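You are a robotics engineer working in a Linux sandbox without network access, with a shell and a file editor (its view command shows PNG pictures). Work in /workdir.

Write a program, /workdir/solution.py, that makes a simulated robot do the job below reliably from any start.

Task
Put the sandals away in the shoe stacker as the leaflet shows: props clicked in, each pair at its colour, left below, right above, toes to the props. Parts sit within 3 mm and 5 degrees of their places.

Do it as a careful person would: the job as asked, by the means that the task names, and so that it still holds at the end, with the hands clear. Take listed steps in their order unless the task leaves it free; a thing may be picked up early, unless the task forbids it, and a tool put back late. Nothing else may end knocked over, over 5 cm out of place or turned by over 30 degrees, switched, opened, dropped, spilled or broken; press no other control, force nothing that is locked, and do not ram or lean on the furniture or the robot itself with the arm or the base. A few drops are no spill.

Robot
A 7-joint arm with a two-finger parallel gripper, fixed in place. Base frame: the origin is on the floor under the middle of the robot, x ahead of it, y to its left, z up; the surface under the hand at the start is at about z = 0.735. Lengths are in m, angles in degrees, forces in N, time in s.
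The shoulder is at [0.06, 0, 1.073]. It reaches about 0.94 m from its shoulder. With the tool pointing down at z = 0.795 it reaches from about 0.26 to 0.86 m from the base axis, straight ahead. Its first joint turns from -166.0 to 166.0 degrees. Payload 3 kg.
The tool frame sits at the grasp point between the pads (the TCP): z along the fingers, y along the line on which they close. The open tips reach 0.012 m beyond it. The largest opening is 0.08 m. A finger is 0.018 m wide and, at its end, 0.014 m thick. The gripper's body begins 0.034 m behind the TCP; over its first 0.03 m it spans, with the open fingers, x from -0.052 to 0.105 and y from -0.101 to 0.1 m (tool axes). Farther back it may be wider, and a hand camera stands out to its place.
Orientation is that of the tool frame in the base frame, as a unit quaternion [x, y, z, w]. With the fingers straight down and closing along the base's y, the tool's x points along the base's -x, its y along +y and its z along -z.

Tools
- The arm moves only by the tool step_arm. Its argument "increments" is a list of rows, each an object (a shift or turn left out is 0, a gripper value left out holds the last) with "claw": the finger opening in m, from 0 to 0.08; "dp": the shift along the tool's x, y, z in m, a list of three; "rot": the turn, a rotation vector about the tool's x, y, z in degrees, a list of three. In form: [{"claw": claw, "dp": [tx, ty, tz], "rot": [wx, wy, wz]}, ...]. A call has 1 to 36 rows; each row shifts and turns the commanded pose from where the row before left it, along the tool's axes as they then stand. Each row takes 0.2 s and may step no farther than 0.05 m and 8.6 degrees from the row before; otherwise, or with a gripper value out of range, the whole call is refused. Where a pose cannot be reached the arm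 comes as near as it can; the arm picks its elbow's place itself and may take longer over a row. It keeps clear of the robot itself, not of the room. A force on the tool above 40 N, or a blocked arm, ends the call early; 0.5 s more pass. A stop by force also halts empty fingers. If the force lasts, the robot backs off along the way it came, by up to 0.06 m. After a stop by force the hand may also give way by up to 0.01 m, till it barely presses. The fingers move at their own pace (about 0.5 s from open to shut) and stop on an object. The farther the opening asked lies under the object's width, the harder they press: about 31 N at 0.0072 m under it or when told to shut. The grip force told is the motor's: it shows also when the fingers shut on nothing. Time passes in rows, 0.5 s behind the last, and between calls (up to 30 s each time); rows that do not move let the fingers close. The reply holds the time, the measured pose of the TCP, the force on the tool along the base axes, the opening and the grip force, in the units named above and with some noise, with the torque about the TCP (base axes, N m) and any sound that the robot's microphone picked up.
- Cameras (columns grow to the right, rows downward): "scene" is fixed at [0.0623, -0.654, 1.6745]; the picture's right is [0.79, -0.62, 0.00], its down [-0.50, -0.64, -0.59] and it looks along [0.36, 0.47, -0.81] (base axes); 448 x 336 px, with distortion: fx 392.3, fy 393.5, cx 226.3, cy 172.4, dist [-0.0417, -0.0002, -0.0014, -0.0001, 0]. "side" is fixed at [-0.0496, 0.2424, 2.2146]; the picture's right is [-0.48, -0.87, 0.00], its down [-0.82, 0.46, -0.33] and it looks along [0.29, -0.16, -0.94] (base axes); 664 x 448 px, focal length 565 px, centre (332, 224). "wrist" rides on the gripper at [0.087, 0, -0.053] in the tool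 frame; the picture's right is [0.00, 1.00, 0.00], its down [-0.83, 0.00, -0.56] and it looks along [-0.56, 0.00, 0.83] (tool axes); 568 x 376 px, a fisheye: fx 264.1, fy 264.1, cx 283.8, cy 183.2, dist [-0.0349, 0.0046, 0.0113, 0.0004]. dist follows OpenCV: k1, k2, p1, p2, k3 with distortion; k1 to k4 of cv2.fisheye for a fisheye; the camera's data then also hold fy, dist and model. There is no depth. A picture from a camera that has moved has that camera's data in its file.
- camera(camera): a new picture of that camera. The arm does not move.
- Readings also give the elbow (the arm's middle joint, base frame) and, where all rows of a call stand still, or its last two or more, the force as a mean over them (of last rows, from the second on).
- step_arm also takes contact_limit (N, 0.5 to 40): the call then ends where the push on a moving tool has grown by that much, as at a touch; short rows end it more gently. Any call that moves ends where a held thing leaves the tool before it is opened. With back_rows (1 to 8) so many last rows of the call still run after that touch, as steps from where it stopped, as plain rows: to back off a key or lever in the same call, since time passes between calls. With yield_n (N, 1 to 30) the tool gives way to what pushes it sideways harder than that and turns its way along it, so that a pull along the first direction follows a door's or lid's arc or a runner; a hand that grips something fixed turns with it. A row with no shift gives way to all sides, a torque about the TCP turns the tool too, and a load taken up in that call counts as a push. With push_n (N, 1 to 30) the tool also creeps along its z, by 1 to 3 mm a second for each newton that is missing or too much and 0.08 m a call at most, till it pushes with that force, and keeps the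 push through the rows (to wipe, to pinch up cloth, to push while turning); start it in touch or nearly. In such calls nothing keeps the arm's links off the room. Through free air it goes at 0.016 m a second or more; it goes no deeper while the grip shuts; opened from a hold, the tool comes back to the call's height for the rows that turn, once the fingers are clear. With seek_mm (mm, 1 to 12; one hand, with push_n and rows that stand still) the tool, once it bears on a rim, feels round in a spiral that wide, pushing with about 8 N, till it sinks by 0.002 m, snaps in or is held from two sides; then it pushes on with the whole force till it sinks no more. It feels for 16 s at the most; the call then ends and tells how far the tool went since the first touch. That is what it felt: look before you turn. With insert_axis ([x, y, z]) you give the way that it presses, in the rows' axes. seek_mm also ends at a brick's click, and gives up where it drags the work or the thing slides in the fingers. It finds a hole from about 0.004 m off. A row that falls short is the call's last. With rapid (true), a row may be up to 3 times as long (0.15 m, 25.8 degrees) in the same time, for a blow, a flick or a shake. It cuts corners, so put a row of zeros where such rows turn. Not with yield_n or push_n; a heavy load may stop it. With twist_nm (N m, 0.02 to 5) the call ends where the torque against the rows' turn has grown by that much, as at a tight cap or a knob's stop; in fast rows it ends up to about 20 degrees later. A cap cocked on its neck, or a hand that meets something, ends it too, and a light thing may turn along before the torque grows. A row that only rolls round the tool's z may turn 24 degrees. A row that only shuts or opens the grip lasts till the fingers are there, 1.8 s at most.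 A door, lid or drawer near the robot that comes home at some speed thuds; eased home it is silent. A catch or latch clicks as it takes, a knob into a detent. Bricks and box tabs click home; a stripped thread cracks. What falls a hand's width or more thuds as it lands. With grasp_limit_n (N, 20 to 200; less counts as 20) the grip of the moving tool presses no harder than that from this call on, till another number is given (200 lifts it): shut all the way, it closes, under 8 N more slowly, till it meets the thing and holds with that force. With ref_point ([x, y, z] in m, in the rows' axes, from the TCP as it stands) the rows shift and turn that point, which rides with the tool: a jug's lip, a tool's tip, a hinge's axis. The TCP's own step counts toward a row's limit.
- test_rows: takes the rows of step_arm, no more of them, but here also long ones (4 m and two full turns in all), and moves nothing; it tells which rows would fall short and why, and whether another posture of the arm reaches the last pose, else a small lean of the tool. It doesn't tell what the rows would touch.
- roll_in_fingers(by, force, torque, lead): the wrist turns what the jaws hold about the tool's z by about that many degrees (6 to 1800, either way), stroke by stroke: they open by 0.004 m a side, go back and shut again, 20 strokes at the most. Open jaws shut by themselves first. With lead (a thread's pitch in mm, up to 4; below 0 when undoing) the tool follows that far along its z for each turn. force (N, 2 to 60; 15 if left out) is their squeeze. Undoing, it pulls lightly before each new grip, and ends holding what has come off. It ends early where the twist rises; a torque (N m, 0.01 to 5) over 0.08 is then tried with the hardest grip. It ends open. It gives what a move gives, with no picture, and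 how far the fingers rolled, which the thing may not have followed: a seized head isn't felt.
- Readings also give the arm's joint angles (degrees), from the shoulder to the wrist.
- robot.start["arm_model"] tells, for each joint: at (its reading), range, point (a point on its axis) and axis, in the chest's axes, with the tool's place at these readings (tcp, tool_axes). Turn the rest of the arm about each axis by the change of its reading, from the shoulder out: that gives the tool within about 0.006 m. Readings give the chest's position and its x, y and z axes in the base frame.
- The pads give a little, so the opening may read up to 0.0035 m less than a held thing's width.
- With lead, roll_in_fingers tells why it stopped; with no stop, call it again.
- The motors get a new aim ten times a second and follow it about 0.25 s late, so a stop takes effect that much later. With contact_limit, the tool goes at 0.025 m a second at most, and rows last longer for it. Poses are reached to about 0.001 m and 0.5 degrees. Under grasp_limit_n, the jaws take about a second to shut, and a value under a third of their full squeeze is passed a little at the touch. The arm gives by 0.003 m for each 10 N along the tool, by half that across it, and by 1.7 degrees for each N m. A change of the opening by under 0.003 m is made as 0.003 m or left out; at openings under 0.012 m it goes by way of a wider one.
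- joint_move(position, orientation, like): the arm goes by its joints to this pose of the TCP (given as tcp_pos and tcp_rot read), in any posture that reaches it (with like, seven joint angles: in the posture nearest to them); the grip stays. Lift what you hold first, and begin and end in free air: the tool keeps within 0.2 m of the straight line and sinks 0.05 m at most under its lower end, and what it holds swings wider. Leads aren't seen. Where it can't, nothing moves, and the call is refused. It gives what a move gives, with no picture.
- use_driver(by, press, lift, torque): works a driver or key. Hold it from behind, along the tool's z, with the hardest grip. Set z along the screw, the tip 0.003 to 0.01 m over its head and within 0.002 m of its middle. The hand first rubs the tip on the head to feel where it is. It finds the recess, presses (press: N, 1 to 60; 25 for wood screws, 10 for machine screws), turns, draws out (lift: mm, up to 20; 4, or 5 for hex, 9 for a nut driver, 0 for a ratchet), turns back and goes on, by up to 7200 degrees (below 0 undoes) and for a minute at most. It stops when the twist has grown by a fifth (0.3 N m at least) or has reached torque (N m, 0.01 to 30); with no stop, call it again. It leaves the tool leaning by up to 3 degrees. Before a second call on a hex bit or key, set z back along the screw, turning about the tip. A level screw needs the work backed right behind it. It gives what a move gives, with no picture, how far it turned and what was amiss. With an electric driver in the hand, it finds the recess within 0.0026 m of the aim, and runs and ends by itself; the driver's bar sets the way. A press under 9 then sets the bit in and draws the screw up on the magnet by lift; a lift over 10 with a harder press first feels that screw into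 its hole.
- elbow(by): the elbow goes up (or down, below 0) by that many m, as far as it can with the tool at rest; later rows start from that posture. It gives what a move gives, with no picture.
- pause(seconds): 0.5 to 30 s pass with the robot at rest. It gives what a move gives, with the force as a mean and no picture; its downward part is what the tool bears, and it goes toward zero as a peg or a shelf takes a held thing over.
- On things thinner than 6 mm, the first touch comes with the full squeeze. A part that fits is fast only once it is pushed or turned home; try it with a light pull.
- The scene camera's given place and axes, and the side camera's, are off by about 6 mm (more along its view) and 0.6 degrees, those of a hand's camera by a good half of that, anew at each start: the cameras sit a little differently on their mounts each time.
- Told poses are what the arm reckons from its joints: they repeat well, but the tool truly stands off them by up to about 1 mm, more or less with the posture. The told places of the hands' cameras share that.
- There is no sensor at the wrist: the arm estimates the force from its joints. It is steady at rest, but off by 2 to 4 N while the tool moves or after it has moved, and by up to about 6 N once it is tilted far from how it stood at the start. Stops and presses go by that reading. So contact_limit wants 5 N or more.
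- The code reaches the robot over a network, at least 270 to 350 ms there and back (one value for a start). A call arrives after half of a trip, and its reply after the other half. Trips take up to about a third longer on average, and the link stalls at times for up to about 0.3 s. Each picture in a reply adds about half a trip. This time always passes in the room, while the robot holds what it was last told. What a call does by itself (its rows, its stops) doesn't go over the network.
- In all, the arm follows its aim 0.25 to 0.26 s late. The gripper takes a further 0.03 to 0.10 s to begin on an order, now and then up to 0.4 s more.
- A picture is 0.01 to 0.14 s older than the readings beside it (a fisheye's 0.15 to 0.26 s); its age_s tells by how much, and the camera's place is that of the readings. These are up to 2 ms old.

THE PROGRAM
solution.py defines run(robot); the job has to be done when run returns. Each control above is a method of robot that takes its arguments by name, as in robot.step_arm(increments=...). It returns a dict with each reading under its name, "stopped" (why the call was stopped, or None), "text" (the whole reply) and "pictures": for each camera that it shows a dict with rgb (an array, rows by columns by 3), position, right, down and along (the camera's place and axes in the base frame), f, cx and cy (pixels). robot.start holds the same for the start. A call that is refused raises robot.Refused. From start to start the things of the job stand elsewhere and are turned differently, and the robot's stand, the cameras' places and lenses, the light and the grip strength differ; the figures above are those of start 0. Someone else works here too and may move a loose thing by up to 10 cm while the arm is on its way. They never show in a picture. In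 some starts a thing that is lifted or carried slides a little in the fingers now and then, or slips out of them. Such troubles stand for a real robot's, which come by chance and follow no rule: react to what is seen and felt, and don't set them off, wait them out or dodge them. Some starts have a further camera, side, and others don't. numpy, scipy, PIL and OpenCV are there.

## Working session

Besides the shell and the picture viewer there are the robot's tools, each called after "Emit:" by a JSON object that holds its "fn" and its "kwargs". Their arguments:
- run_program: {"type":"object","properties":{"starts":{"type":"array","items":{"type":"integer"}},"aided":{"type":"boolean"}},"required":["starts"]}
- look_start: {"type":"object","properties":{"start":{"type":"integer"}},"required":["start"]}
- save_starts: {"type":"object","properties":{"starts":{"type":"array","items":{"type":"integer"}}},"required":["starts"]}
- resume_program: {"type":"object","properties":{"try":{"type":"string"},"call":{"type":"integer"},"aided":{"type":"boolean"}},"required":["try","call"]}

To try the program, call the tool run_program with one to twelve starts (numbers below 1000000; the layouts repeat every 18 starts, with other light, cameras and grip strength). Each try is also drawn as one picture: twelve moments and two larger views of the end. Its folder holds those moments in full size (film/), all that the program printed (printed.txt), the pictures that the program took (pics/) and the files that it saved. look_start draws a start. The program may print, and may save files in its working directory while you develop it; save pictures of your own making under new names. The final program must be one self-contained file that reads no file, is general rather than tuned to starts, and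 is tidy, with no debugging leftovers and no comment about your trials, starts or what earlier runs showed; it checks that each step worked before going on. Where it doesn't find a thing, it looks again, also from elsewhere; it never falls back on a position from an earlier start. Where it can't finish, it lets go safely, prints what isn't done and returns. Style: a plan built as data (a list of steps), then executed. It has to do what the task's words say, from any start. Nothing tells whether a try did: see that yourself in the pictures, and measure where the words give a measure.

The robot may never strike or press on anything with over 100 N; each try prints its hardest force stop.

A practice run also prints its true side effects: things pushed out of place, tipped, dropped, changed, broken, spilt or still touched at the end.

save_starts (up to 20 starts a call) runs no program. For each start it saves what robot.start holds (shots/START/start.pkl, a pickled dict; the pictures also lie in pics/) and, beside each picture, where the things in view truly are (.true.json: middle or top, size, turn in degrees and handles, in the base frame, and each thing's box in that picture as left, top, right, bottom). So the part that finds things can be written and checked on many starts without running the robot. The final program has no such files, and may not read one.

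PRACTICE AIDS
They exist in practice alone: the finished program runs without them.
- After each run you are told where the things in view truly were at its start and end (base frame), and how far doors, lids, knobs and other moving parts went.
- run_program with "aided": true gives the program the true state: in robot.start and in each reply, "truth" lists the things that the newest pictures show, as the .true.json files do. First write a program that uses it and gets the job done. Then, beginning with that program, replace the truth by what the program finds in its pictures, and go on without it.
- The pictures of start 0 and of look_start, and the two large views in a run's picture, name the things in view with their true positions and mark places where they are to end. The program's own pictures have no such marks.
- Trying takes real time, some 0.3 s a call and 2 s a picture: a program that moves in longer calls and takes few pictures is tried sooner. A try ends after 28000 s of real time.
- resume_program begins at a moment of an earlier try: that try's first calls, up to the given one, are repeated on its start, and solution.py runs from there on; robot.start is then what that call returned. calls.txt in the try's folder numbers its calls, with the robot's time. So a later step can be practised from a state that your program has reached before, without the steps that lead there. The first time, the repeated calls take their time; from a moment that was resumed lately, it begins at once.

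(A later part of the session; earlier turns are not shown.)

```bash
cd /workdir; cat src/f_hand.py
```

```text
# ------------------------------------------------------------------------------------ handling

# Hand poses for looking: for the base, in the robot's frame; then all round, in the base's frame.
OVERVIEWS = [pose(60, yaw=yaw) @ pose(390, 0, 1060, pitch=-20) for yaw in (22, -22, 62, -62)]
LOOKOUTS = [pose(-30, 290, 250, 0, -22), pose(-60, 60, 200, 80, -15), pose(-30, 0, 250, 0, -22),
            pose(-30, 0, 130, 0, 5), pose(-60, -60, 200, -80, -15), pose(-30, -290, 250, 0, -22)]
FURTHER_LOOKOUTS = [pose(-110, -330, 170, -40, -15), pose(-110, -100, 170, 30, -30), pose(40, 0, 200, 0, -10),
                    pose(-110, 100, 170, -30, -30), pose(-110, 330, 170, 40, -15)]
STAND_OFF = pose(-25, 0, 80)

# A way to take a part. at: its pose, or the twin of it that the grip is meant for.
Way = namedtuple('Way', 'strain at grip')


class Handler:
    """Looks at things, takes hold of them, carries them and sets them down."""

    def __init__(self, robot):
        self.robot, self.arm, self.scene = robot, Arm(robot), Scene()
        self.held = self.grip = self.load = None

    def body(self):
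        """The boxes of the hand and of what it holds, in the hand's frame."""
        load = [self.load @ self.held.kind.shape.solids] if self.held else []
        return np.concatenate([PALM, fingers(self.arm.opening), *load])

    def route(self, goal, turn):
        """A way to the goal: up, across at the lowest height that is clear, and down."""
        start, body = self.arm.hand, self.body()
        things, ground = self.scene.solids(self.held), self.scene.ground()
        hanging = max(T[2, 3] - corners(T @ body)[:, 2].min() for T in (start, goal))
        if self.held:
            sagged = inv(start) @ raised(start @ self.load, -self.held.kind.sag)
            body = np.concatenate([body, sagged @ self.held.kind.shape.solids])
        for z in BOARD_Z + 50 + hanging + np.arange(0, 350, 8):
            first, last = (at_height(T, max(T[2, 3], z)) for T in (start, goal))
            across = self.arm.linkage.skirt([first, *between(first, last, turn)])
            if all(gap(T @ body, things) > 18 and gap(T @ body, ground) > 0 for T in across):
                return [*between(start, first, step=20), *across, last, *between(last, goal, step=20)]
        return None

    def travel(self, goal):
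        for regrouped in (False, True):
            for turn in self.arm.turns(goal):
                path = self.route(goal, turn)
                if path and self.arm.can_follow(path):
                    return self.arm.follow(path)
            if not regrouped:
                self.regroup(goal)
        raise OutOfReach('there is no clear way within reach')

    def regroup(self, goal):
        """Take a posture that suits the goal, in free air high over the table."""
        linkage = self.arm.linkage
        bearing = linkage.polar(self.scene.base if self.scene.base is not None else goal)[1]
        home = pose(*linkage.points[0, :2], yaw=bearing) @ pose(420, 0, 1080)
        turn, goal_turn = (wrap(bearing - linkage.polar(T)[1]) for T in (self.arm.hand, goal))
        path = self.route(pose(*home[:3, 3], heading(self.arm.hand) + turn), turn)
        if path is None:
            raise OutOfReach('there is no clear way up')
        self.arm.follow(path)
        self.arm.swing(pose(*home[:3, 3], heading(goal) + goal_turn))

    def look(self):
        picture = self.robot.camera(camera='wrist')['pictures']['wrist']
        view = View(picture, self.arm.hand @ fingers(self.arm.opening), self.scene.mount)
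        view.classify(0.6 * np.median(view.rgb, axis=(0, 1)) if self.scene.grey is None else self.scene.grey)
        return view

    def look_from(self, T):
        """Take a picture from this pose, or from one higher up or nearer in that can be had."""
        T, linkage = T.copy(), self.arm.linkage
        while gap(T @ self.body(), self.scene.solids()) < 20:
            T = raised(T, 10)
        for _ in range(20):
            if linkage.solve(T) is not None and gap(T @ self.body(), self.scene.ground()) > 5:
                break
            T[:2, 3] += (linkage.points[0, :2] - T[:2, 3]) * np.copysign(0.03, linkage.polar(T)[0] - 420)
        self.travel(T)
        return self.look()

    def find_base(self):
        self.scene.base = None
        for overview in OVERVIEWS:
            self.arm.glide(at_height(self.arm.hand, overview[2, 3]))
            if self.scene.find_base([self.look_from(overview)], overview @ pose(pitch=20) @ pose(z=BAY_Z - 1060), (330, 520)):
                return
        raise Trouble('the base is not to be seen')

    def survey(self):
        """Look all round, and bring the scene up to date."""
        scene, views = self.scene, []
        if not scene.bays:
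            self.find_base()
        for lookouts in (LOOKOUTS, FURTHER_LOOKOUTS):
            middle = scene.base if scene.leaflet is None else scene.board @ pose(50, 0, 14.5)
            for T in lookouts:
                with suppress(OutOfReach):
                    views.append(self.look_from(middle @ T))
            if not scene.bays and not (scene.calibrate(views) and scene.read_colours(views)):
                continue
            if scene.sight_base(views) is None and not scene.find_base(views, middle, (200, 250)):
                continue
            if scene.leaflet is None and not scene.find_board_and_leaflet(views):
                continue
            scene.check(views)
            for strays in (True,) if scene.others() else (False, True):
                if len(scene.others()) < len(scene.parts):
                    scene.search(views, strays)
            if len(scene.others()) == len(scene.parts) or lookouts is FURTHER_LOOKOUTS:
                return
        raise Trouble('the stacker and its leaflet could not be made out')

    def strain(self, part, at, grip, opening):
        """How awkward it is to have the part at this pose in this grip; infinite if it cannot be."""
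        hand, body = at @ grip.pose, np.concatenate([PALM, fingers(opening)])
        if corners(hand @ body)[:, 2].min() < TABLE_Z - 2 or gap(grip.pose @ body, part.kind.shape.solids) < 1:
            return np.inf
        things = np.concatenate([self.scene.solids(part), self.scene.ground()])
        room = min(gap(raised(hand, h) @ body, things) for h in (4, 20, 45))
        if room < 2:
            return np.inf
        linkage, twist = self.arm.linkage, 0
        for T in (hand, raised(hand, 55)):
            joints = linkage.solve(T)
            if joints is None or gap(linkage.forearm(joints), things) < 10:
                return np.inf
            at_limit = not linkage.low[6] + 5 < joints[6] < linkage.high[6] - 5
            twist = max(twist, max(0, abs(joints[2]) - 20) / 50 + 1.5 * at_limit)
        return 3 * max(0, 5 - room) + twist

    def ways(self, part, at, target=None):
        """The ways to take a part that lies at a pose, for a target if one is given."""
        for rank, grip in enumerate(part.kind.grips):
            strain = rank / 8
            if target is not None:
                suits = slant((target @ grip.pose)[:3, 2]) < 40 and abs(grip.pose[1, 1]) > 0.9
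                strain += self.strain(part, target, grip, grip.parting) if suits else np.inf
            for twin in part.kind.twins if strain < np.inf else ():
                way = Way(strain + self.strain(part, at @ twin, grip, grip.opening), at @ twin, grip)
                if way.strain < np.inf:
                    yield way

    def best_way(self, part, at, target=None):
        """The least awkward of those ways, or None if there is none."""
        best = None
        for way in self.ways(part, at, target):
            if best is None or way.strain < best.strain:
                best = way
            if best.strain < 1:
                break
        return best

    def spots(self, part, rest, near, shun=None):
        """Free spots on the board for a part in this attitude, those nearest to the given poses first."""
        board, solids, others = self.scene.board, part.kind.shape.solids, self.scene.solids(part)
        places = sorted((board @ pose(x, y) for x in range(-125, 126, 25) for y in range(-400, 401, 25)),
                        key=lambda T: sum(norm(T[:3, 3] - N[:3, 3]) for N in near))
        spots = [T for place in places for T in (place @ pose(yaw=yaw) @ rest for yaw in range(0, 360, 30))
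                 if (abs(corners(inv(board) @ T @ solids)[:, :2]) < (165, 440)).all()
                 and gap(T @ solids, others) > 20 and (shun is None or gap(T @ solids, shun) > 55)]
        return spots[::len(spots) // 150 + 1]

    def stopover(self, part, target=None, shun=None):
        """A way to take a part, and a free spot from which it gets on towards the target; or None."""
        kind, body = part.kind, np.concatenate([PALM, fingers(80)])
        ways = sorted(self.ways(part, part.pose), key=lambda way: way.strain)

        def serves(grip, rest):
            return corners(rest @ grip.pose @ body)[:, 2].min() > -2

        def onward(spot, rest):
            if rest is kind.rests[0]:
                way = self.best_way(part, spot, target)
                return way.strain if way else np.inf
            return min((self.strain(part, spot @ twin, grip, grip.opening) for twin in kind.twins
                        for grip in kind.grips if serves(grip, kind.rests[0])), default=np.inf)

        for rest in kind.rests:
            usable = [way for way in ways if serves(way.grip, rest)][:5]
            spots = self.spots(part, rest, [T for T in (part.pose, target) if T is not None], shun) if usable else []
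            for bearable, way, spot in product((2, 8, 99), usable, spots):
                if self.strain(part, spot, way.grip, way.grip.parting) < bearable and onward(spot, rest) < bearable:
                    return way, spot
        return None

    def approach(self, part, way):
        """Go up to a part and find its pose closely; False if the grip then no longer suits."""
        part.pose, grip = way.at, way.grip
        self.arm.set_fingers(grip.opening)
        if abs(self.arm.joints[2]) > 50:
            self.regroup(part.pose @ grip.pose)
        views = [self.look_from(part.pose @ grip.pose @ STAND_OFF)]
        T, share, count = self.scene.sight(part, part.pose, views, (6, 6, 2, 2, 2, 6))
        if count < 30 or merit(part.kind.shape, T, share, views) < 0.6:
            part.pose = part.seated = None
            raise Trouble(f'the {part.kind.name} is not where it was')
        part.pose = T
        for other in self.scene.others(part):
            if not other.seated and gap(other.solids(), part.solids()) < 60 and self.scene.is_gone(other, views):
                raise Trouble(f'the {other.kind.name} has been moved')
        return self.strain(part, T, grip, grip.opening) < np.inf

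    def pick(self, part, grip):
        arm, goal = self.arm, part.pose @ grip.pose
        self.grip = grip
        self.travel(raised(goal, 40))
        if not arm.feel(goal, 8):
            if arm.hand[2, 3] - goal[2, 3] > 4:
                raise Trouble(f'the fingers met something at the {part.kind.name}')
            arm.glide(raised(arm.hand, 1))
        arm.set_fingers(grip.closing)
        if not arm.has_something():
            raise Trouble(f'the fingers missed the {part.kind.name}')
        part.seated, arm.holding = None, True
        self.held, self.load = part, inv(arm.hand) @ part.pose

    def sight_load(self, views):
        """Find how the held part sits in the fingers, in which it may have slid or swung; False if unclear."""
        part, hand = self.held, self.arm.hand
        shape = joined((part.kind.shape, self.load))
        doubt, others = (3, 1.5, 3, 2, 4, 1.5), self.scene.solids(part)
        fits = [fit(shape, hand, views, doubt, others, (5, 3, 2, 2))]
        if fits[0][1] < 0.8:
            slides = product((0, -8, 8), (0,), (0, -6, -13, -20, -27, -34), (0,), (0, -8, 8, -17, 17, -28, 28))
            fits += [fit(shape, hand @ pose(*slide), views, doubt, others, (10, 6, 3, 2))
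                     for slide in slides if slide[2] > -part.kind.sag * 2 - 10]
        T, share, count = max(fits, key=lambda f: merit(shape, f[0], f[1], views) + 0.06 * (f is fits[0]))
        if share < 0.5 or count < 20:
            return False
        part.pose = T @ self.load
        self.load = inv(hand) @ part.pose
        return True

    def line_up(self, place, hovers):
        """Bring the held part over a place on the base, by sight; returns the hand's pose for that place."""
        (high, low), name = hovers, self.held.kind.name
        goal, hover = self.scene.base @ place @ inv(self.load), high
        self.travel(raised(goal, hover))
        for _ in range(6):
            views = [self.look()]
            seen, base = self.sight_load(views), self.scene.sight_base(views)
            slide = offset(self.grip.pose, inv(self.load))
            if not seen or norm(slide[:3]) > 14 or norm(slide[3:]) > 20:
                raise Trouble(f'the {name} has shifted too far in the fingers')
            if base is None:
                raise Trouble('the base is not where it was')
            before, goal = goal, base @ place @ inv(self.load)
            if gap(goal @ PALM, self.scene.solids(self.held)) < 2:
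                raise Trouble(f'there is no room for the hand to put the {name} in')
            change = abs(offset(before, goal)).max()
            if hover == low and change < 1:
                break
            hover = low if change < 4 else high
            self.arm.glide(raised(goal, hover))
        self.arm.settle(raised(goal, low))
        return goal

    def lower(self, goal):
        """Let the held part down until it bears; False if that is well above the goal."""
        for force in (6, 9):
            self.arm.feel(raised(goal, -1.5), force, step=3)
            if self.arm.hand[2, 3] - goal[2, 3] < 3:
                return True
        return False

    def click_in(self, goal):
        """Push the held part into its socket until it snaps; False if it stays on the rim."""
        arm = self.arm
        arm.sounds = ''
        arm.feel(goal, 10, step=2)
        if 'snap' not in arm.sounds and arm.hand[2, 3] - goal[2, 3] > 6:
            arm.send([{}] * 8, push_n=25, seek_mm=3, insert_axis=(-UP @ (arm.hand @ TO_TOOL)[:3, :3]).tolist())
        if 'snap' not in arm.sounds and arm.hand[2, 3] - goal[2, 3] > 8:
            return False
        for force in (25, 30):
            if 'snap' not in arm.sounds:
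                arm.send([{}] * 10, push_n=force)
        self.held.clicked = arm.sounds.rfind('snap') > arm.sounds.rfind('pop')
        return True

    def release(self):
        part, self.held, self.arm.holding = self.held, None, False
        part.pose = self.arm.hand @ self.load
        self.arm.set_fingers(self.grip.parting)

    def set_down(self, spot):
        """Put the held part on a spot of the board."""
        self.travel(raised(spot @ inv(self.load), 45))
        if self.sight_load([self.look()]):
            with suppress(OutOfReach):
                self.travel(raised(spot @ inv(self.load), 15))
        self.arm.feel(raised(self.arm.hand, -50), 7)
        self.release()

    def let_go(self):
        """After trouble: put down what is still held, and draw the open hand up."""
        arm, part = self.arm, self.held
        with suppress(Trouble, self.robot.Refused):
            if part and arm.has_something():
                grip = self.grip._replace(pose=inv(self.load))
                spots = (spot for rest in part.kind.rests for spot in self.spots(part, rest, [arm.hand]))
                spot = next((spot for spot in spots if self.strain(part, spot, grip, grip.parting) < 8), None)
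                if spot is not None:
                    self.set_down(spot)
        if self.held:
            arm.holding = False
            if arm.has_something():
                arm.feel(at_height(arm.hand, TABLE_Z), 8)
            self.release()
            part.pose = None
        if self.grip and arm.opening < self.grip.parting - 3:
            arm.set_fingers(self.grip.parting)
        arm.send(arm.rows(between(arm.hand, at_height(arm.hand, max(arm.hand[2, 3], BAY_Z + 150)), step=15)))
```

```bash
cd /workdir; cat src/g_job.py debug.py build.sh lg.sh
```

```text
# ----------------------------------------------------------------------------------------- job

# Where the parts go, in the frame of their bay.
SOCKET, FLOOR, RAMP = pose(101), pose(), pose(2.9, 0, 44.3, pitch=12.8)
TREAD = RAMP @ pose(-18.7, 0, 9)

# hovers: the heights over its place at which the part is lined up. clicks: whether it is pushed home.
Step = namedtuple('Step', 'part bay place hovers clicks')
PLAN = [*(Step('prop', colour, SOCKET, (50, 19), True) for colour in COLOURS),
        *(Step(f'left {colour} sandal', colour, FLOOR, (30, 10), False) for colour in COLOURS),
        *(Step('deck', colour, RAMP, (32, 14), False) for colour in COLOURS),
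        *(Step(f'right {colour} sandal', colour, TREAD, (30, 10), False) for colour in COLOURS)]
MOST_MISHAPS, MOST_TRIES = 25, 12


class Job(Handler):
    """Carries out the plan, always at the first step that does not hold yet."""

    def to_do(self):
        return [step for step in PLAN if not any(part.seated is step for part in self.scene.parts)]

    def place(self, step):
        return pose(y=self.scene.bays[step.bay]) @ step.place

    def misfit(self, part, step, at):
        """How far off the step's place a pose in the base's frame is: (distance, angle)."""
        misses = [offset(self.place(step) @ twin, at) for twin in part.kind.twins]
        return min(((norm(miss[:3]), norm(miss[3:])) for miss in misses), key=lambda miss: miss[1])

    def blocker(self, solids, *but):
        """The uppermost part that lies in or over these boxes and can be taken away, if any."""
        above = np.concatenate([pose(z=z) @ solids for z in range(5, 90, 8)])
        low = solids[:, 2, 3].min()
        found = [part for part in self.scene.others(*but) if not part.clicked and gap(part.solids(), above) < -1.5
                 and (not part.seated or part.solids()[:, 2, 3].min() > low)]
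        if not found:
            return None
        top = max(found, key=lambda part: part.solids()[:, 2, 3].min())
        return self.blocker(top.solids(), top, *but) or top

    def put_aside(self, part, target=None, shun=None):
        """Move a part to a free spot of the board; False if there is no way to do that."""
        found = self.stopover(part, target, shun)
        if found and self.approach(part, found[0]):
            self.pick(part, found[0].grip)
            self.set_down(found[1])
        return bool(found)

    def make_room(self, part, *targets):
        """Put aside something that is close to a part or to where it has to go, if possible something loose."""
        near = np.concatenate([T @ part.kind.shape.solids for T in (part.pose, *targets)])
        distances = {other: gap(other.solids(), near) for other in self.scene.others(part) if not other.clicked}
        for other in sorted(distances, key=lambda other: (bool(other.seated), distances[other])):
            if distances[other] < 50 and self.put_aside(self.blocker(other.solids(), other, part) or other, shun=near):
                return
        raise Trouble(f'the {part.kind.name} cannot be taken where it lies')

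    def inspect(self, part, step, hand):
        """Look at a part that should be in its place, and count it as seated if it is."""
        scene = self.scene
        part.pose = scene.base @ self.place(step) if part.clicked else part.pose
        part.seated = step if part.clicked else None
        views = [self.look_from(hand @ STAND_OFF)]
        base = scene.sight_base(views)
        if base is None:
            raise Trouble('the base is not where it was')
        T, share, count = scene.sight(part, base @ self.place(step), views, (4, 4, 1.5, 2, 2, 4))
        if count < 30 or merit(part.kind.shape, T, share, views) < 0.55:
            part.pose, part.seated, part.clicked = None, None, False
            raise Trouble(f'the {step.part} is not to be seen in its place')
        if not part.clicked:
            distance, angle = self.misfit(part, step, inv(base) @ T)
            part.pose = scene.base @ inv(base) @ T
            part.seated = step if distance < 1.8 and angle < 3 and not step.clicks else None

    def put_in(self, step):
        for _ in range(3):
            goal = self.line_up(self.place(step), step.hovers)
            if self.click_in(goal) if step.clicks else self.lower(goal):
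                return
        raise Trouble(f'the {step.part} does not go into its place')

    def attempt(self, step):
        """Do the step or, if something has to be done first, that."""
        scene = self.scene
        target = scene.base @ self.place(step)
        parts = [part for part in scene.others() if part.kind.name == step.part and not part.seated]
        if not parts:
            raise Trouble(f'no {step.part} is to be seen')
        part = min(parts, key=lambda part: norm(part.pose[:3, 3] - target[:3, 3]))
        other = self.blocker(target @ part.kind.shape.solids, part) or self.blocker(part.solids(), part)
        if other:
            return self.put_aside(other, shun=target @ part.kind.shape.solids) or self.make_room(other)
        way = self.best_way(part, part.pose, target)
        if way is None:
            return self.put_aside(part, target) or self.make_room(part, target)
        if not self.approach(part, way):
            return
        distance, angle = self.misfit(part, step, inv(scene.base) @ part.pose)
        if distance < 3 and angle < 5 and not step.clicks:
            self.inspect(part, step, part.pose @ way.grip.pose)
            if part.seated:
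                return
        self.pick(part, way.grip)
        if step.clicks and distance < 8 and angle < 10:
            self.click_in(self.arm.hand)
            part.clicked = part.clicked or distance < 2
        else:
            self.put_in(step)
        self.release()
        self.inspect(part, step, self.arm.hand)

    def work(self):
        """Go on until a survey finds every step done, or until trying again is of no use."""
        tries, mishaps, sure = [0] * len(PLAN), 0, False
        while mishaps < MOST_MISHAPS and max(tries) <= MOST_TRIES:
            try:
                if not sure:
                    self.survey()
                    if not self.to_do():
                        return
                step = self.to_do()[0]
                tries[[s is step for s in PLAN].index(True)] += 1
                self.attempt(step)
                sure = bool(self.to_do())
            except (Trouble, self.robot.Refused) as trouble:
                print(f'Looking again: {trouble}')
                mishaps, sure = mishaps + 1, False
                self.let_go()


def run(robot):
    job = Job(robot)
    job.work()
    for step in job.to_do():
        print(f'Not done: the {step.part} in the {step.bay} bay')


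# ======== development only
import pickle as _pickle, time as _time, traceback as _tb, zlib as _zlib
np.set_printoptions(precision=1, suppress=True, linewidth=200)
_real_run = run
_LOG = []
_STATE = {'t': 0, 'n': 0, 'pic': 0, 'truth': None, 'job': None}
def log(*a):
    _LOG.append('[%3d p%d %5.1f] ' % (_STATE['n'], _STATE['pic'], _STATE['t']) + ' '.join(str(x) for x in a))
class Recorder:
    def __init__(s, robot):
        s._r = robot; s.start = robot.start; s.Refused = robot.Refused; s.tape = [('start', {}, s._pack(robot.start))]
    def _pack(s, r):
        r = dict(r); r['pictures'] = {k: dict(p, rgb=cv2.imencode('.png', p['rgb'])[1].tobytes()) for k, p in r.get('pictures', {}).items() if k == 'wrist'}; return r
    def __getattr__(s, name):
        def call(**kw):
            try: r = getattr(s._r, name)(**kw)
            except s.Refused as e:
                s.tape.append((name, kw, 'REFUSED ' + str(e))); log('REFUSED', name, e); raise
            s.tape.append((name, kw, s._pack(r)))
            _STATE['n'] += 1
            _STATE['t'] = r.get('time', _STATE['t'])
            if name == 'camera': _STATE['pic'] += 1
            if r.get('truth') and name == 'camera': _STATE['truth'] = r['truth']
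            if name == 'test_rows':
                if 'fall short' in r['text']: log('   test:', r['text'][r['text'].find('(row'):][:90].replace('\n', ' '))
            elif name != 'camera':
                extra = [l[:110] for l in r['text'].split('\n') if not l.startswith(('time', 'tcp_', 'ft_force', 'moment', 'grip_w', 'grasp_f', 'joint', 'elbow', 'chest', 'stops so', 'mean force'))]
                if extra: log('   >>', name, extra, 'F', r.get('ft_force'))
            return r
        return call
def _truth(name, T):
    tr = _STATE['truth']
    if not tr: return ''
    key = {'prop': 'deck prop', 'deck': 'stacker deck', 'base': 'stacker base'}.get(name) or name.split()[1]
    c = {'prop': (0, 0, 37.5), 'deck': (0, 0, 10.4), 'base': (0, 0, 6)}.get(name, (0, 0, 19.8))
    p = apply(T, np.array([c], float))[0]
    ts = [t for t in tr if t['name'].startswith(key)]
    if not ts: return 'truth: not in view'
    t = min(ts, key=lambda t: norm(np.array(t['centre']) * 1000 - p))
    yaw = t['yaw'] + (0 if 'sandal' in name else 90); dy = wrap(heading(T) - yaw)
    if name == 'prop': dy = (dy + 90) % 180 - 90
    return 'err %s yaw %.1f tilt %.1f/%s' % ((p - np.array(t['centre']) * 1000) @ pose(yaw=heading(T))[:3, :3], dy, slant(T[:3, 2]), t['tilt'])
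def _six(T): return np.r_[T[:3, 3], heading(T), np.degrees(np.arcsin(T[2, 0])), np.degrees(np.arcsin(T[2, 1]))]
def _hook(cls, name, after=None, before=None):
    f = getattr(cls, name)
    def g(self, *a, **k):
        if before: before(self, *a, **k)
        t = _time.process_time(); r = f(self, *a, **k); _STATE['dt'] = _time.process_time() - t
        if after: after(self, r, *a, **k)
        return r
    setattr(cls, name, g)
def _parts(sc):
    for p in sc.parts:
        log('     ', p.kind.name, 'MISSING' if p.pose is None else (_six(inv(sc.base) @ p.pose), 'seated' if p.seated else '', _truth(p.kind.name, p.pose)))
def _sight(sc, r, part, guess, views, *a, **k):
    if len(views) == 1 or tuple(a[0]) == (3, 3, 1, 1.5, 1.5, 3):
        log('   sight', part.kind.name, 'share %.2f n %d merit %.2f' % (r[1], r[2], merit(part.kind.shape, r[0], r[1], views)), 'moved', offset(guess, r[0]), _truth(part.kind.name, r[0]) if len(views) == 1 else '')
_hook(Scene, 'sight', _sight)
_hook(Scene, 'sight_base', lambda sc, r, *a: log('   base', None if r is None else (_six(inv(_STATE['b0']) @ r), _truth('base', r)), 'share %.2f n %d' % _STATE['fit'][1:]), lambda sc, *a: _STATE.update(b0=sc.base))
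_hook(Scene, 'find_base', lambda sc, r, *a: log('find_base', r, None if sc.base is None else (_six(sc.base), _truth('base', sc.base)), '%.1fs' % _STATE['dt']))
_hook(Scene, 'calibrate', lambda sc, r, *a: log('calibrate', r, offset(np.eye(4), sc.mount).round(2).tolist(), _six(sc.base), _truth('base', sc.base)))
_hook(Scene, 'read_colours', lambda sc, r, *a: log('colours', r, sc.grey, sc.bays))
_hook(Scene, 'find_board_and_leaflet', lambda sc, r, *a: log('board', r, _six(inv(sc.base) @ sc.board), None if sc.leaflet is None else _six(inv(sc.base) @ sc.leaflet)))
_hook(Scene, 'search', lambda sc, r, v, strays: log('search', strays, len(sc.others()), '%.1fs' % _STATE['dt']))
_hook(Handler, 'survey', lambda h, r: _parts(h.scene), lambda h: log('SURVEY'))
_hook(Handler, 'regroup', None, lambda h, g: log('REGROUP', h.arm.joints))
_hook(Handler, 'stopover', lambda h, r, p, *a: log('stopover', p.kind.name, None if r is None else (_six(r[0].grip.pose), _six(inv(h.scene.base) @ r[1])), '%.1fs' % _STATE['dt']))
_hook(Handler, 'approach', None, lambda h, p, w: log(' approach', p.kind.name, _six(inv(h.scene.base) @ p.pose), 'grip', _six(w.grip.pose), w.grip.opening, 'strain %.1f' % w.strain))
_hook(Handler, 'pick', lambda h, r, p, g: log(' picked', offset(p.pose @ g.pose, h.arm.hand), 'w %.1f f %.1f' % (h.arm.opening, h.arm.squeeze), h.arm.joints.round()))
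_hook(Handler, 'sight_load', lambda h, r, v: log('   load', r, offset(h.grip.pose, inv(h.load)), 'fits', _STATE['fits'] - _STATE['f0'], 'first %.2f n %d' % _STATE['hist'][_STATE['f0']], 'best %.2f' % max(x[0] for x in _STATE['hist'][_STATE['f0']:]), _truth(h.held.kind.name, h.held.pose)), lambda h, v: _STATE.update(f0=_STATE['fits']))
_hook(Handler, 'line_up', lambda h, r, *a: log(' lined up', offset(r, h.arm.hand), h.arm.joints.round()))
_hook(Handler, 'lower', lambda h, r, g: log(' lowered', r, offset(g, h.arm.hand)))
_hook(Handler, 'click_in', lambda h, r, g: log(' click', r, h.held.clicked, offset(g, h.arm.hand)))
_hook(Handler, 'let_go', None, lambda h: log('TROUBLE', _tb.format_exc().strip().split('\n')[-1], _six(h.arm.hand), 'w %.1f' % h.arm.opening))
_hook(Arm, 'settle', lambda a, r, g: log('   settled in', _STATE['n'] - _STATE['n0'], offset(g, a.hand).round(2).tolist()), lambda a, g: _STATE.update(n0=_STATE['n']))
_hook(Job, 'attempt', None, lambda j, s: log('STEP', s.part, s.bay))
_hook(Job, 'inspect', lambda j, r, p, s, h: log(' INSPECT', s.part, s.bay, bool(p.seated), min((offset(j.scene.base @ j.place(s) @ t, p.pose) for t in p.kind.twins), key=norm)))
_hook(Job, 'work', None, lambda j: _STATE.update(job=j))
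_fit = fit
def fit(*a, **k):
    _STATE['fit'] = r = _fit(*a, **k); _STATE['fits'] += 1; _STATE['hist'].append(r[1:]); return r
_STATE.update(fits=0, hist=[]); MOST_MISHAPS, MOST_TRIES = 7, 7
def run(robot):
    rec = Recorder(robot); t0 = _time.process_time()
    try: _real_run(rec)
    except Exception:
        log(_tb.format_exc()); print(_tb.format_exc()[-600:])
    finally:
        log('END cpu %.0f' % (_time.process_time() - t0))
        if type(robot).__name__ != 'Tape':
            open('log.txt', 'w').write('\n'.join(_LOG) + '\n'); _pickle.dump(rec.tape, open('tape.pkl', 'wb'))
        print('calls', _STATE['n'], 'pics', _STATE['pic'], 'time', _STATE['t'])
#!/bin/sh
cd /workdir
if [ "$1" = final ]; then cat src/*.py > solution.py; else cat src/*.py debug.py > solution.py; fi
python3 -c "import ast;ast.parse(open('solution.py').read())" && wc -l solution.py
#!/bin/sh
# lg.sh RUN : the outline of a run's log
grep -v "   sight\|       \|   base\|   load\|settled\|force on the tool changed\|^\[.*\] search" /workdir/runs/$1/log.txt | cut -c1-${2:-170}
```

Emit:
{"fn": "run_program", "kwargs": {"starts": [0,1,8], "aided": true}}

```text
start 0: the program ran to its end; ended at 737 s after 429 calls; force stops 0; side effects: none; picture: runs/010_start0/film.png
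truly, at the start (base frame, m): red beach sandal middle [0.586, -0.439, 0.763], turned -51.0 degrees; stacker deck middle [0.497, 0.208, 0.753], turned -90.0 degrees; red beach sandal middle [0.489, 0.331, 0.763], turned -87.0 degrees; yellow beach sandal middle [0.334, 0.402, 0.763], turned -98.0 degrees; stacker deck middle [0.317, 0.032, 0.753], turned 180.0 degrees; yellow beach sandal middle [0.32, -0.418, 0.763], turned 118.0 degrees; blue beach sandal middle [0.628, 0.303, 0.763], turned -178.0 degrees; stacker deck middle [0.497, -0.224, 0.753], turned -90.0 degrees; blue beach sandal middle [0.447, -0.366, 0.763], turned 91.0 degrees; deck prop middle [0.317, 0.204, 0.78], turned 0.0 degrees; deck prop middle [0.317, -0.143, 0.78], turned 0.0 degrees; deck prop middle [0.317, -0.218, 0.78], turned 0.0 degrees; stacker base middle [0.497, -0.008, 0.763], turned -90.0 degrees; grey work board middle [0.447, -0.008, 0.739], turned -90.0 degrees; stacker leaflet middle [0.789, 0.008, 0.868], turned -92.0 degrees
truly, at the end (base frame, m): red beach sandal middle [0.495, 0.091, 0.777], turned 0.0 degrees; stacker deck middle [0.497, 0.208, 0.753], turned -90.0 degrees; red beach sandal middle [0.489, 0.331, 0.763], turned -87.0 degrees; yellow beach sandal middle [0.494, -0.009, 0.777], turned 0.0 degrees; stacker deck middle [0.317, 0.032, 0.753], turned 180.0 degrees; yellow beach sandal middle [0.32, -0.418, 0.763], turned 118.0 degrees; blue beach sandal middle [0.628, 0.303, 0.763], turned -178.0 degrees; stacker deck middle [0.497, -0.224, 0.753], turned -90.0 degrees; blue beach sandal middle [0.447, -0.366, 0.763], turned 91.0 degrees; deck prop middle [0.598, 0.091, 0.795], turned -90.0 degrees; deck prop middle [0.597, -0.009, 0.795], turned 90.0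 degrees; deck prop middle [0.597, -0.109, 0.795], turned 90.0 degrees; stacker base middle [0.497, -0.009, 0.763], turned -90.0 degrees; grey work board middle [0.447, -0.008, 0.739], turned -90.0 degrees; stacker leaflet middle [0.789, 0.008, 0.868], turned -92.0 degrees
Looking again: it slipped out of the fingers
Looking again: the left yellow sandal has shifted too far in the fingers
Looking again: the left yellow sandal has shifted too far in the fingers
Looking again: there is no room for the hand to put the left red sandal in
Looking again: the left red sandal has shifted too far in the fingers
Looking again: the left red sandal has shifted too far in the fingers
Not done: the left red sandal in the red bay
Not done: the left blue sandal in the blue bay
Not done: the deck in the yellow bay
Not done: the deck in the red bay
Not done: the deck in the blue bay
Not done: the right yellow sandal in the yellow bay
Not done: the right red sandal in the red bay
Not done: the right blue sandal in the blue bay
calls 429 pics 100 time 737.0

start 1: the program ran to its end; ended at 487 s after 276 calls; force stops 0; side effects: none; picture: runs/010_start1/film.png
truly, at the start (base frame, m): red beach sandal middle [0.715, 0.174, 0.763], turned -51.0 degrees; stacker deck middle [0.204, 0.569, 0.753], turned -45.0 degrees; red beach sandal middle [0.025, 0.684, 0.763], turned 120.0 degrees; yellow beach sandal middle [-0.013, 0.553, 0.763], turned -47.0 degrees; stacker deck middle [0.202, 0.317, 0.753], turned -135.0 degrees; yellow beach sandal middle [0.493, 0.046, 0.763], turned 133.0 degrees; blue beach sandal middle [0.22, 0.709, 0.763], turned -126.0 degrees; stacker deck middle [0.51, 0.264, 0.753], turned -45.0 degrees; blue beach sandal middle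 [0.575, 0.128, 0.763], turned 136.0 degrees; deck prop middle [0.08, 0.439, 0.78], turned 45.0 degrees; deck prop middle [0.325, 0.194, 0.78], turned 45.0 degrees; deck prop middle [0.378, 0.141, 0.78], turned 45.0 degrees; stacker base middle [0.357, 0.416, 0.763], turned -45.0 degrees; grey work board middle [0.322, 0.381, 0.739], turned -45.0 degrees; stacker leaflet middle [0.521, 0.61, 0.868], turned -43.0 degrees
truly, at the end (base frame, m): red beach sandal middle [0.715, 0.174, 0.763], turned -51.0 degrees; stacker deck middle [0.204, 0.569, 0.753], turned -45.0 degrees; red beach sandal middle [0.025, 0.684, 0.763], turned 120.0 degrees; yellow beach sandal middle [0.353, 0.417, 0.777], turned 46.0 degrees; stacker deck middle [0.202, 0.317, 0.753], turned -135.0 degrees; yellow beach sandal middle [0.493, 0.046, 0.763], turned 133.0 degrees; blue beach sandal middle [0.22, 0.709, 0.763], turned -126.0 degrees; stacker deck middle [0.51, 0.264, 0.753], turned -45.0 degrees; blue beach sandal middle [0.575, 0.128, 0.763], turned 136.0 degrees; deck prop middle [0.355, 0.56, 0.795], turned -45.0 degrees; deck prop middle [0.426, 0.49, 0.795], turned -45.0 degrees; deck prop middle [0.497, 0.419, 0.795], turned -45.0 degrees; stacker base middle [0.356, 0.419, 0.763], turned -45.0 degrees; grey work board middle [0.322, 0.381, 0.739], turned -45.0 degrees; stacker leaflet middle [0.521, 0.61, 0.868], turned -43.0 degrees
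Looking again: the left yellow sandal is not where it was
Looking again: the left yellow sandal has shifted too far in the fingers
Looking again: the left yellow sandal has shifted too far in the fingers
Looking again: the left yellow sandal has shifted too far in the fingers
Not done: the left yellow sandal in the yellow bay
Not done: the left red sandal in the red bay
Not done: the left blue sandal in the blue bay
Not done: the deck in the yellow bay
Not done: the deck in the red bay
Not done: the deck in the blue bay
Not done: the right yellow sandal in the yellow bay
Not done: the right red sandal in the red bay
Not done: the right blue sandal in the blue bay
calls 276 pics 69 time 487.2

start 8: the program ran to its end; ended at 532 s after 313 calls; force stops 0; side effects: none; picture: runs/010_start8/film.png
truly, at the start (base frame, m): red beach sandal middle [0.762, 0.316, 0.763], turned 139.0 degrees; stacker deck middle [0.31, 0.675, 0.753], turned -45.0 degrees; red beach sandal middle [0.175, 0.741, 0.763], turned -42.0 degrees; yellow beach sandal middle [0.056, 0.663, 0.763], turned 108.0 degrees; stacker deck middle [0.308, 0.424, 0.753], turned -135.0 degrees; yellow beach sandal middle [0.617, 0.126, 0.763], turned -44.0 degrees; blue beach sandal middle [0.256, 0.821, 0.763], turned -43.0 degrees; stacker deck middle [0.616, 0.37, 0.753], turned -45.0 degrees; blue beach sandal middle [0.703, 0.221, 0.763], turned 117.0 degrees; deck prop middle [0.186, 0.545, 0.78], turned 45.0 degrees; deck prop middle [0.431, 0.3, 0.78], turned 45.0 degrees; deck prop middle [0.484, 0.247, 0.78], turned 45.0 degrees; grey work board middle [0.428, 0.487, 0.739], turned -45.0 degrees; stacker base middle [0.463, 0.523, 0.763], turned -45.0 degrees
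truly, at the end (base frame, m): red beach sandal middle [0.762, 0.316, 0.763], turned 139.0 degrees; stacker deck middle [0.307, 0.676, 0.753], turned -43.0 degrees; red beach sandal middle [0.175, 0.741, 0.763], turned -42.0 degrees; yellow beach sandal middle [0.469, 0.27, 0.763], turned 136.0 degrees; stacker deck middle [0.308, 0.424, 0.753], turned -135.0 degrees; yellow beach sandal middle [0.617, 0.126, 0.763], turned -44.0 degrees; blue beach sandal middle [0.256, 0.821, 0.763], turned -43.0 degrees; stacker deck middle [0.616, 0.37, 0.753], turned -45.0 degrees; blue beach sandal middle [0.703, 0.221, 0.763], turned 117.0 degrees; deck prop middle [0.463, 0.665, 0.795], turned -45.0 degrees; deck prop middle [0.534, 0.594, 0.795], turned -45.0 degrees; deck prop middle [0.605, 0.523, 0.795], turned 135.0 degrees; grey work board middle [0.428, 0.487, 0.739], turned -45.0 degrees; stacker base middle [0.463, 0.523, 0.763], turned -45.0 degrees
Looking again: it slipped out of the fingers
Looking again: the left yellow sandal has shifted too far in the fingers
Looking again: the left yellow sandal has shifted too far in the fingers
Looking again: the left yellow sandal has shifted too far in the fingers
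Looking again: it slipped out of the fingers
Not done: the left yellow sandal in the yellow bay
Not done: the left red sandal in the red bay
Not done: the left blue sandal in the blue bay
Not done: the deck in the yellow bay
Not done: the deck in the red bay
Not done: the deck in the blue bay
Not done: the right yellow sandal in the yellow bay
Not done: the right red sandal in the red bay
Not done: the right blue sandal in the blue bay
calls 313 pics 75 time 531.9
```

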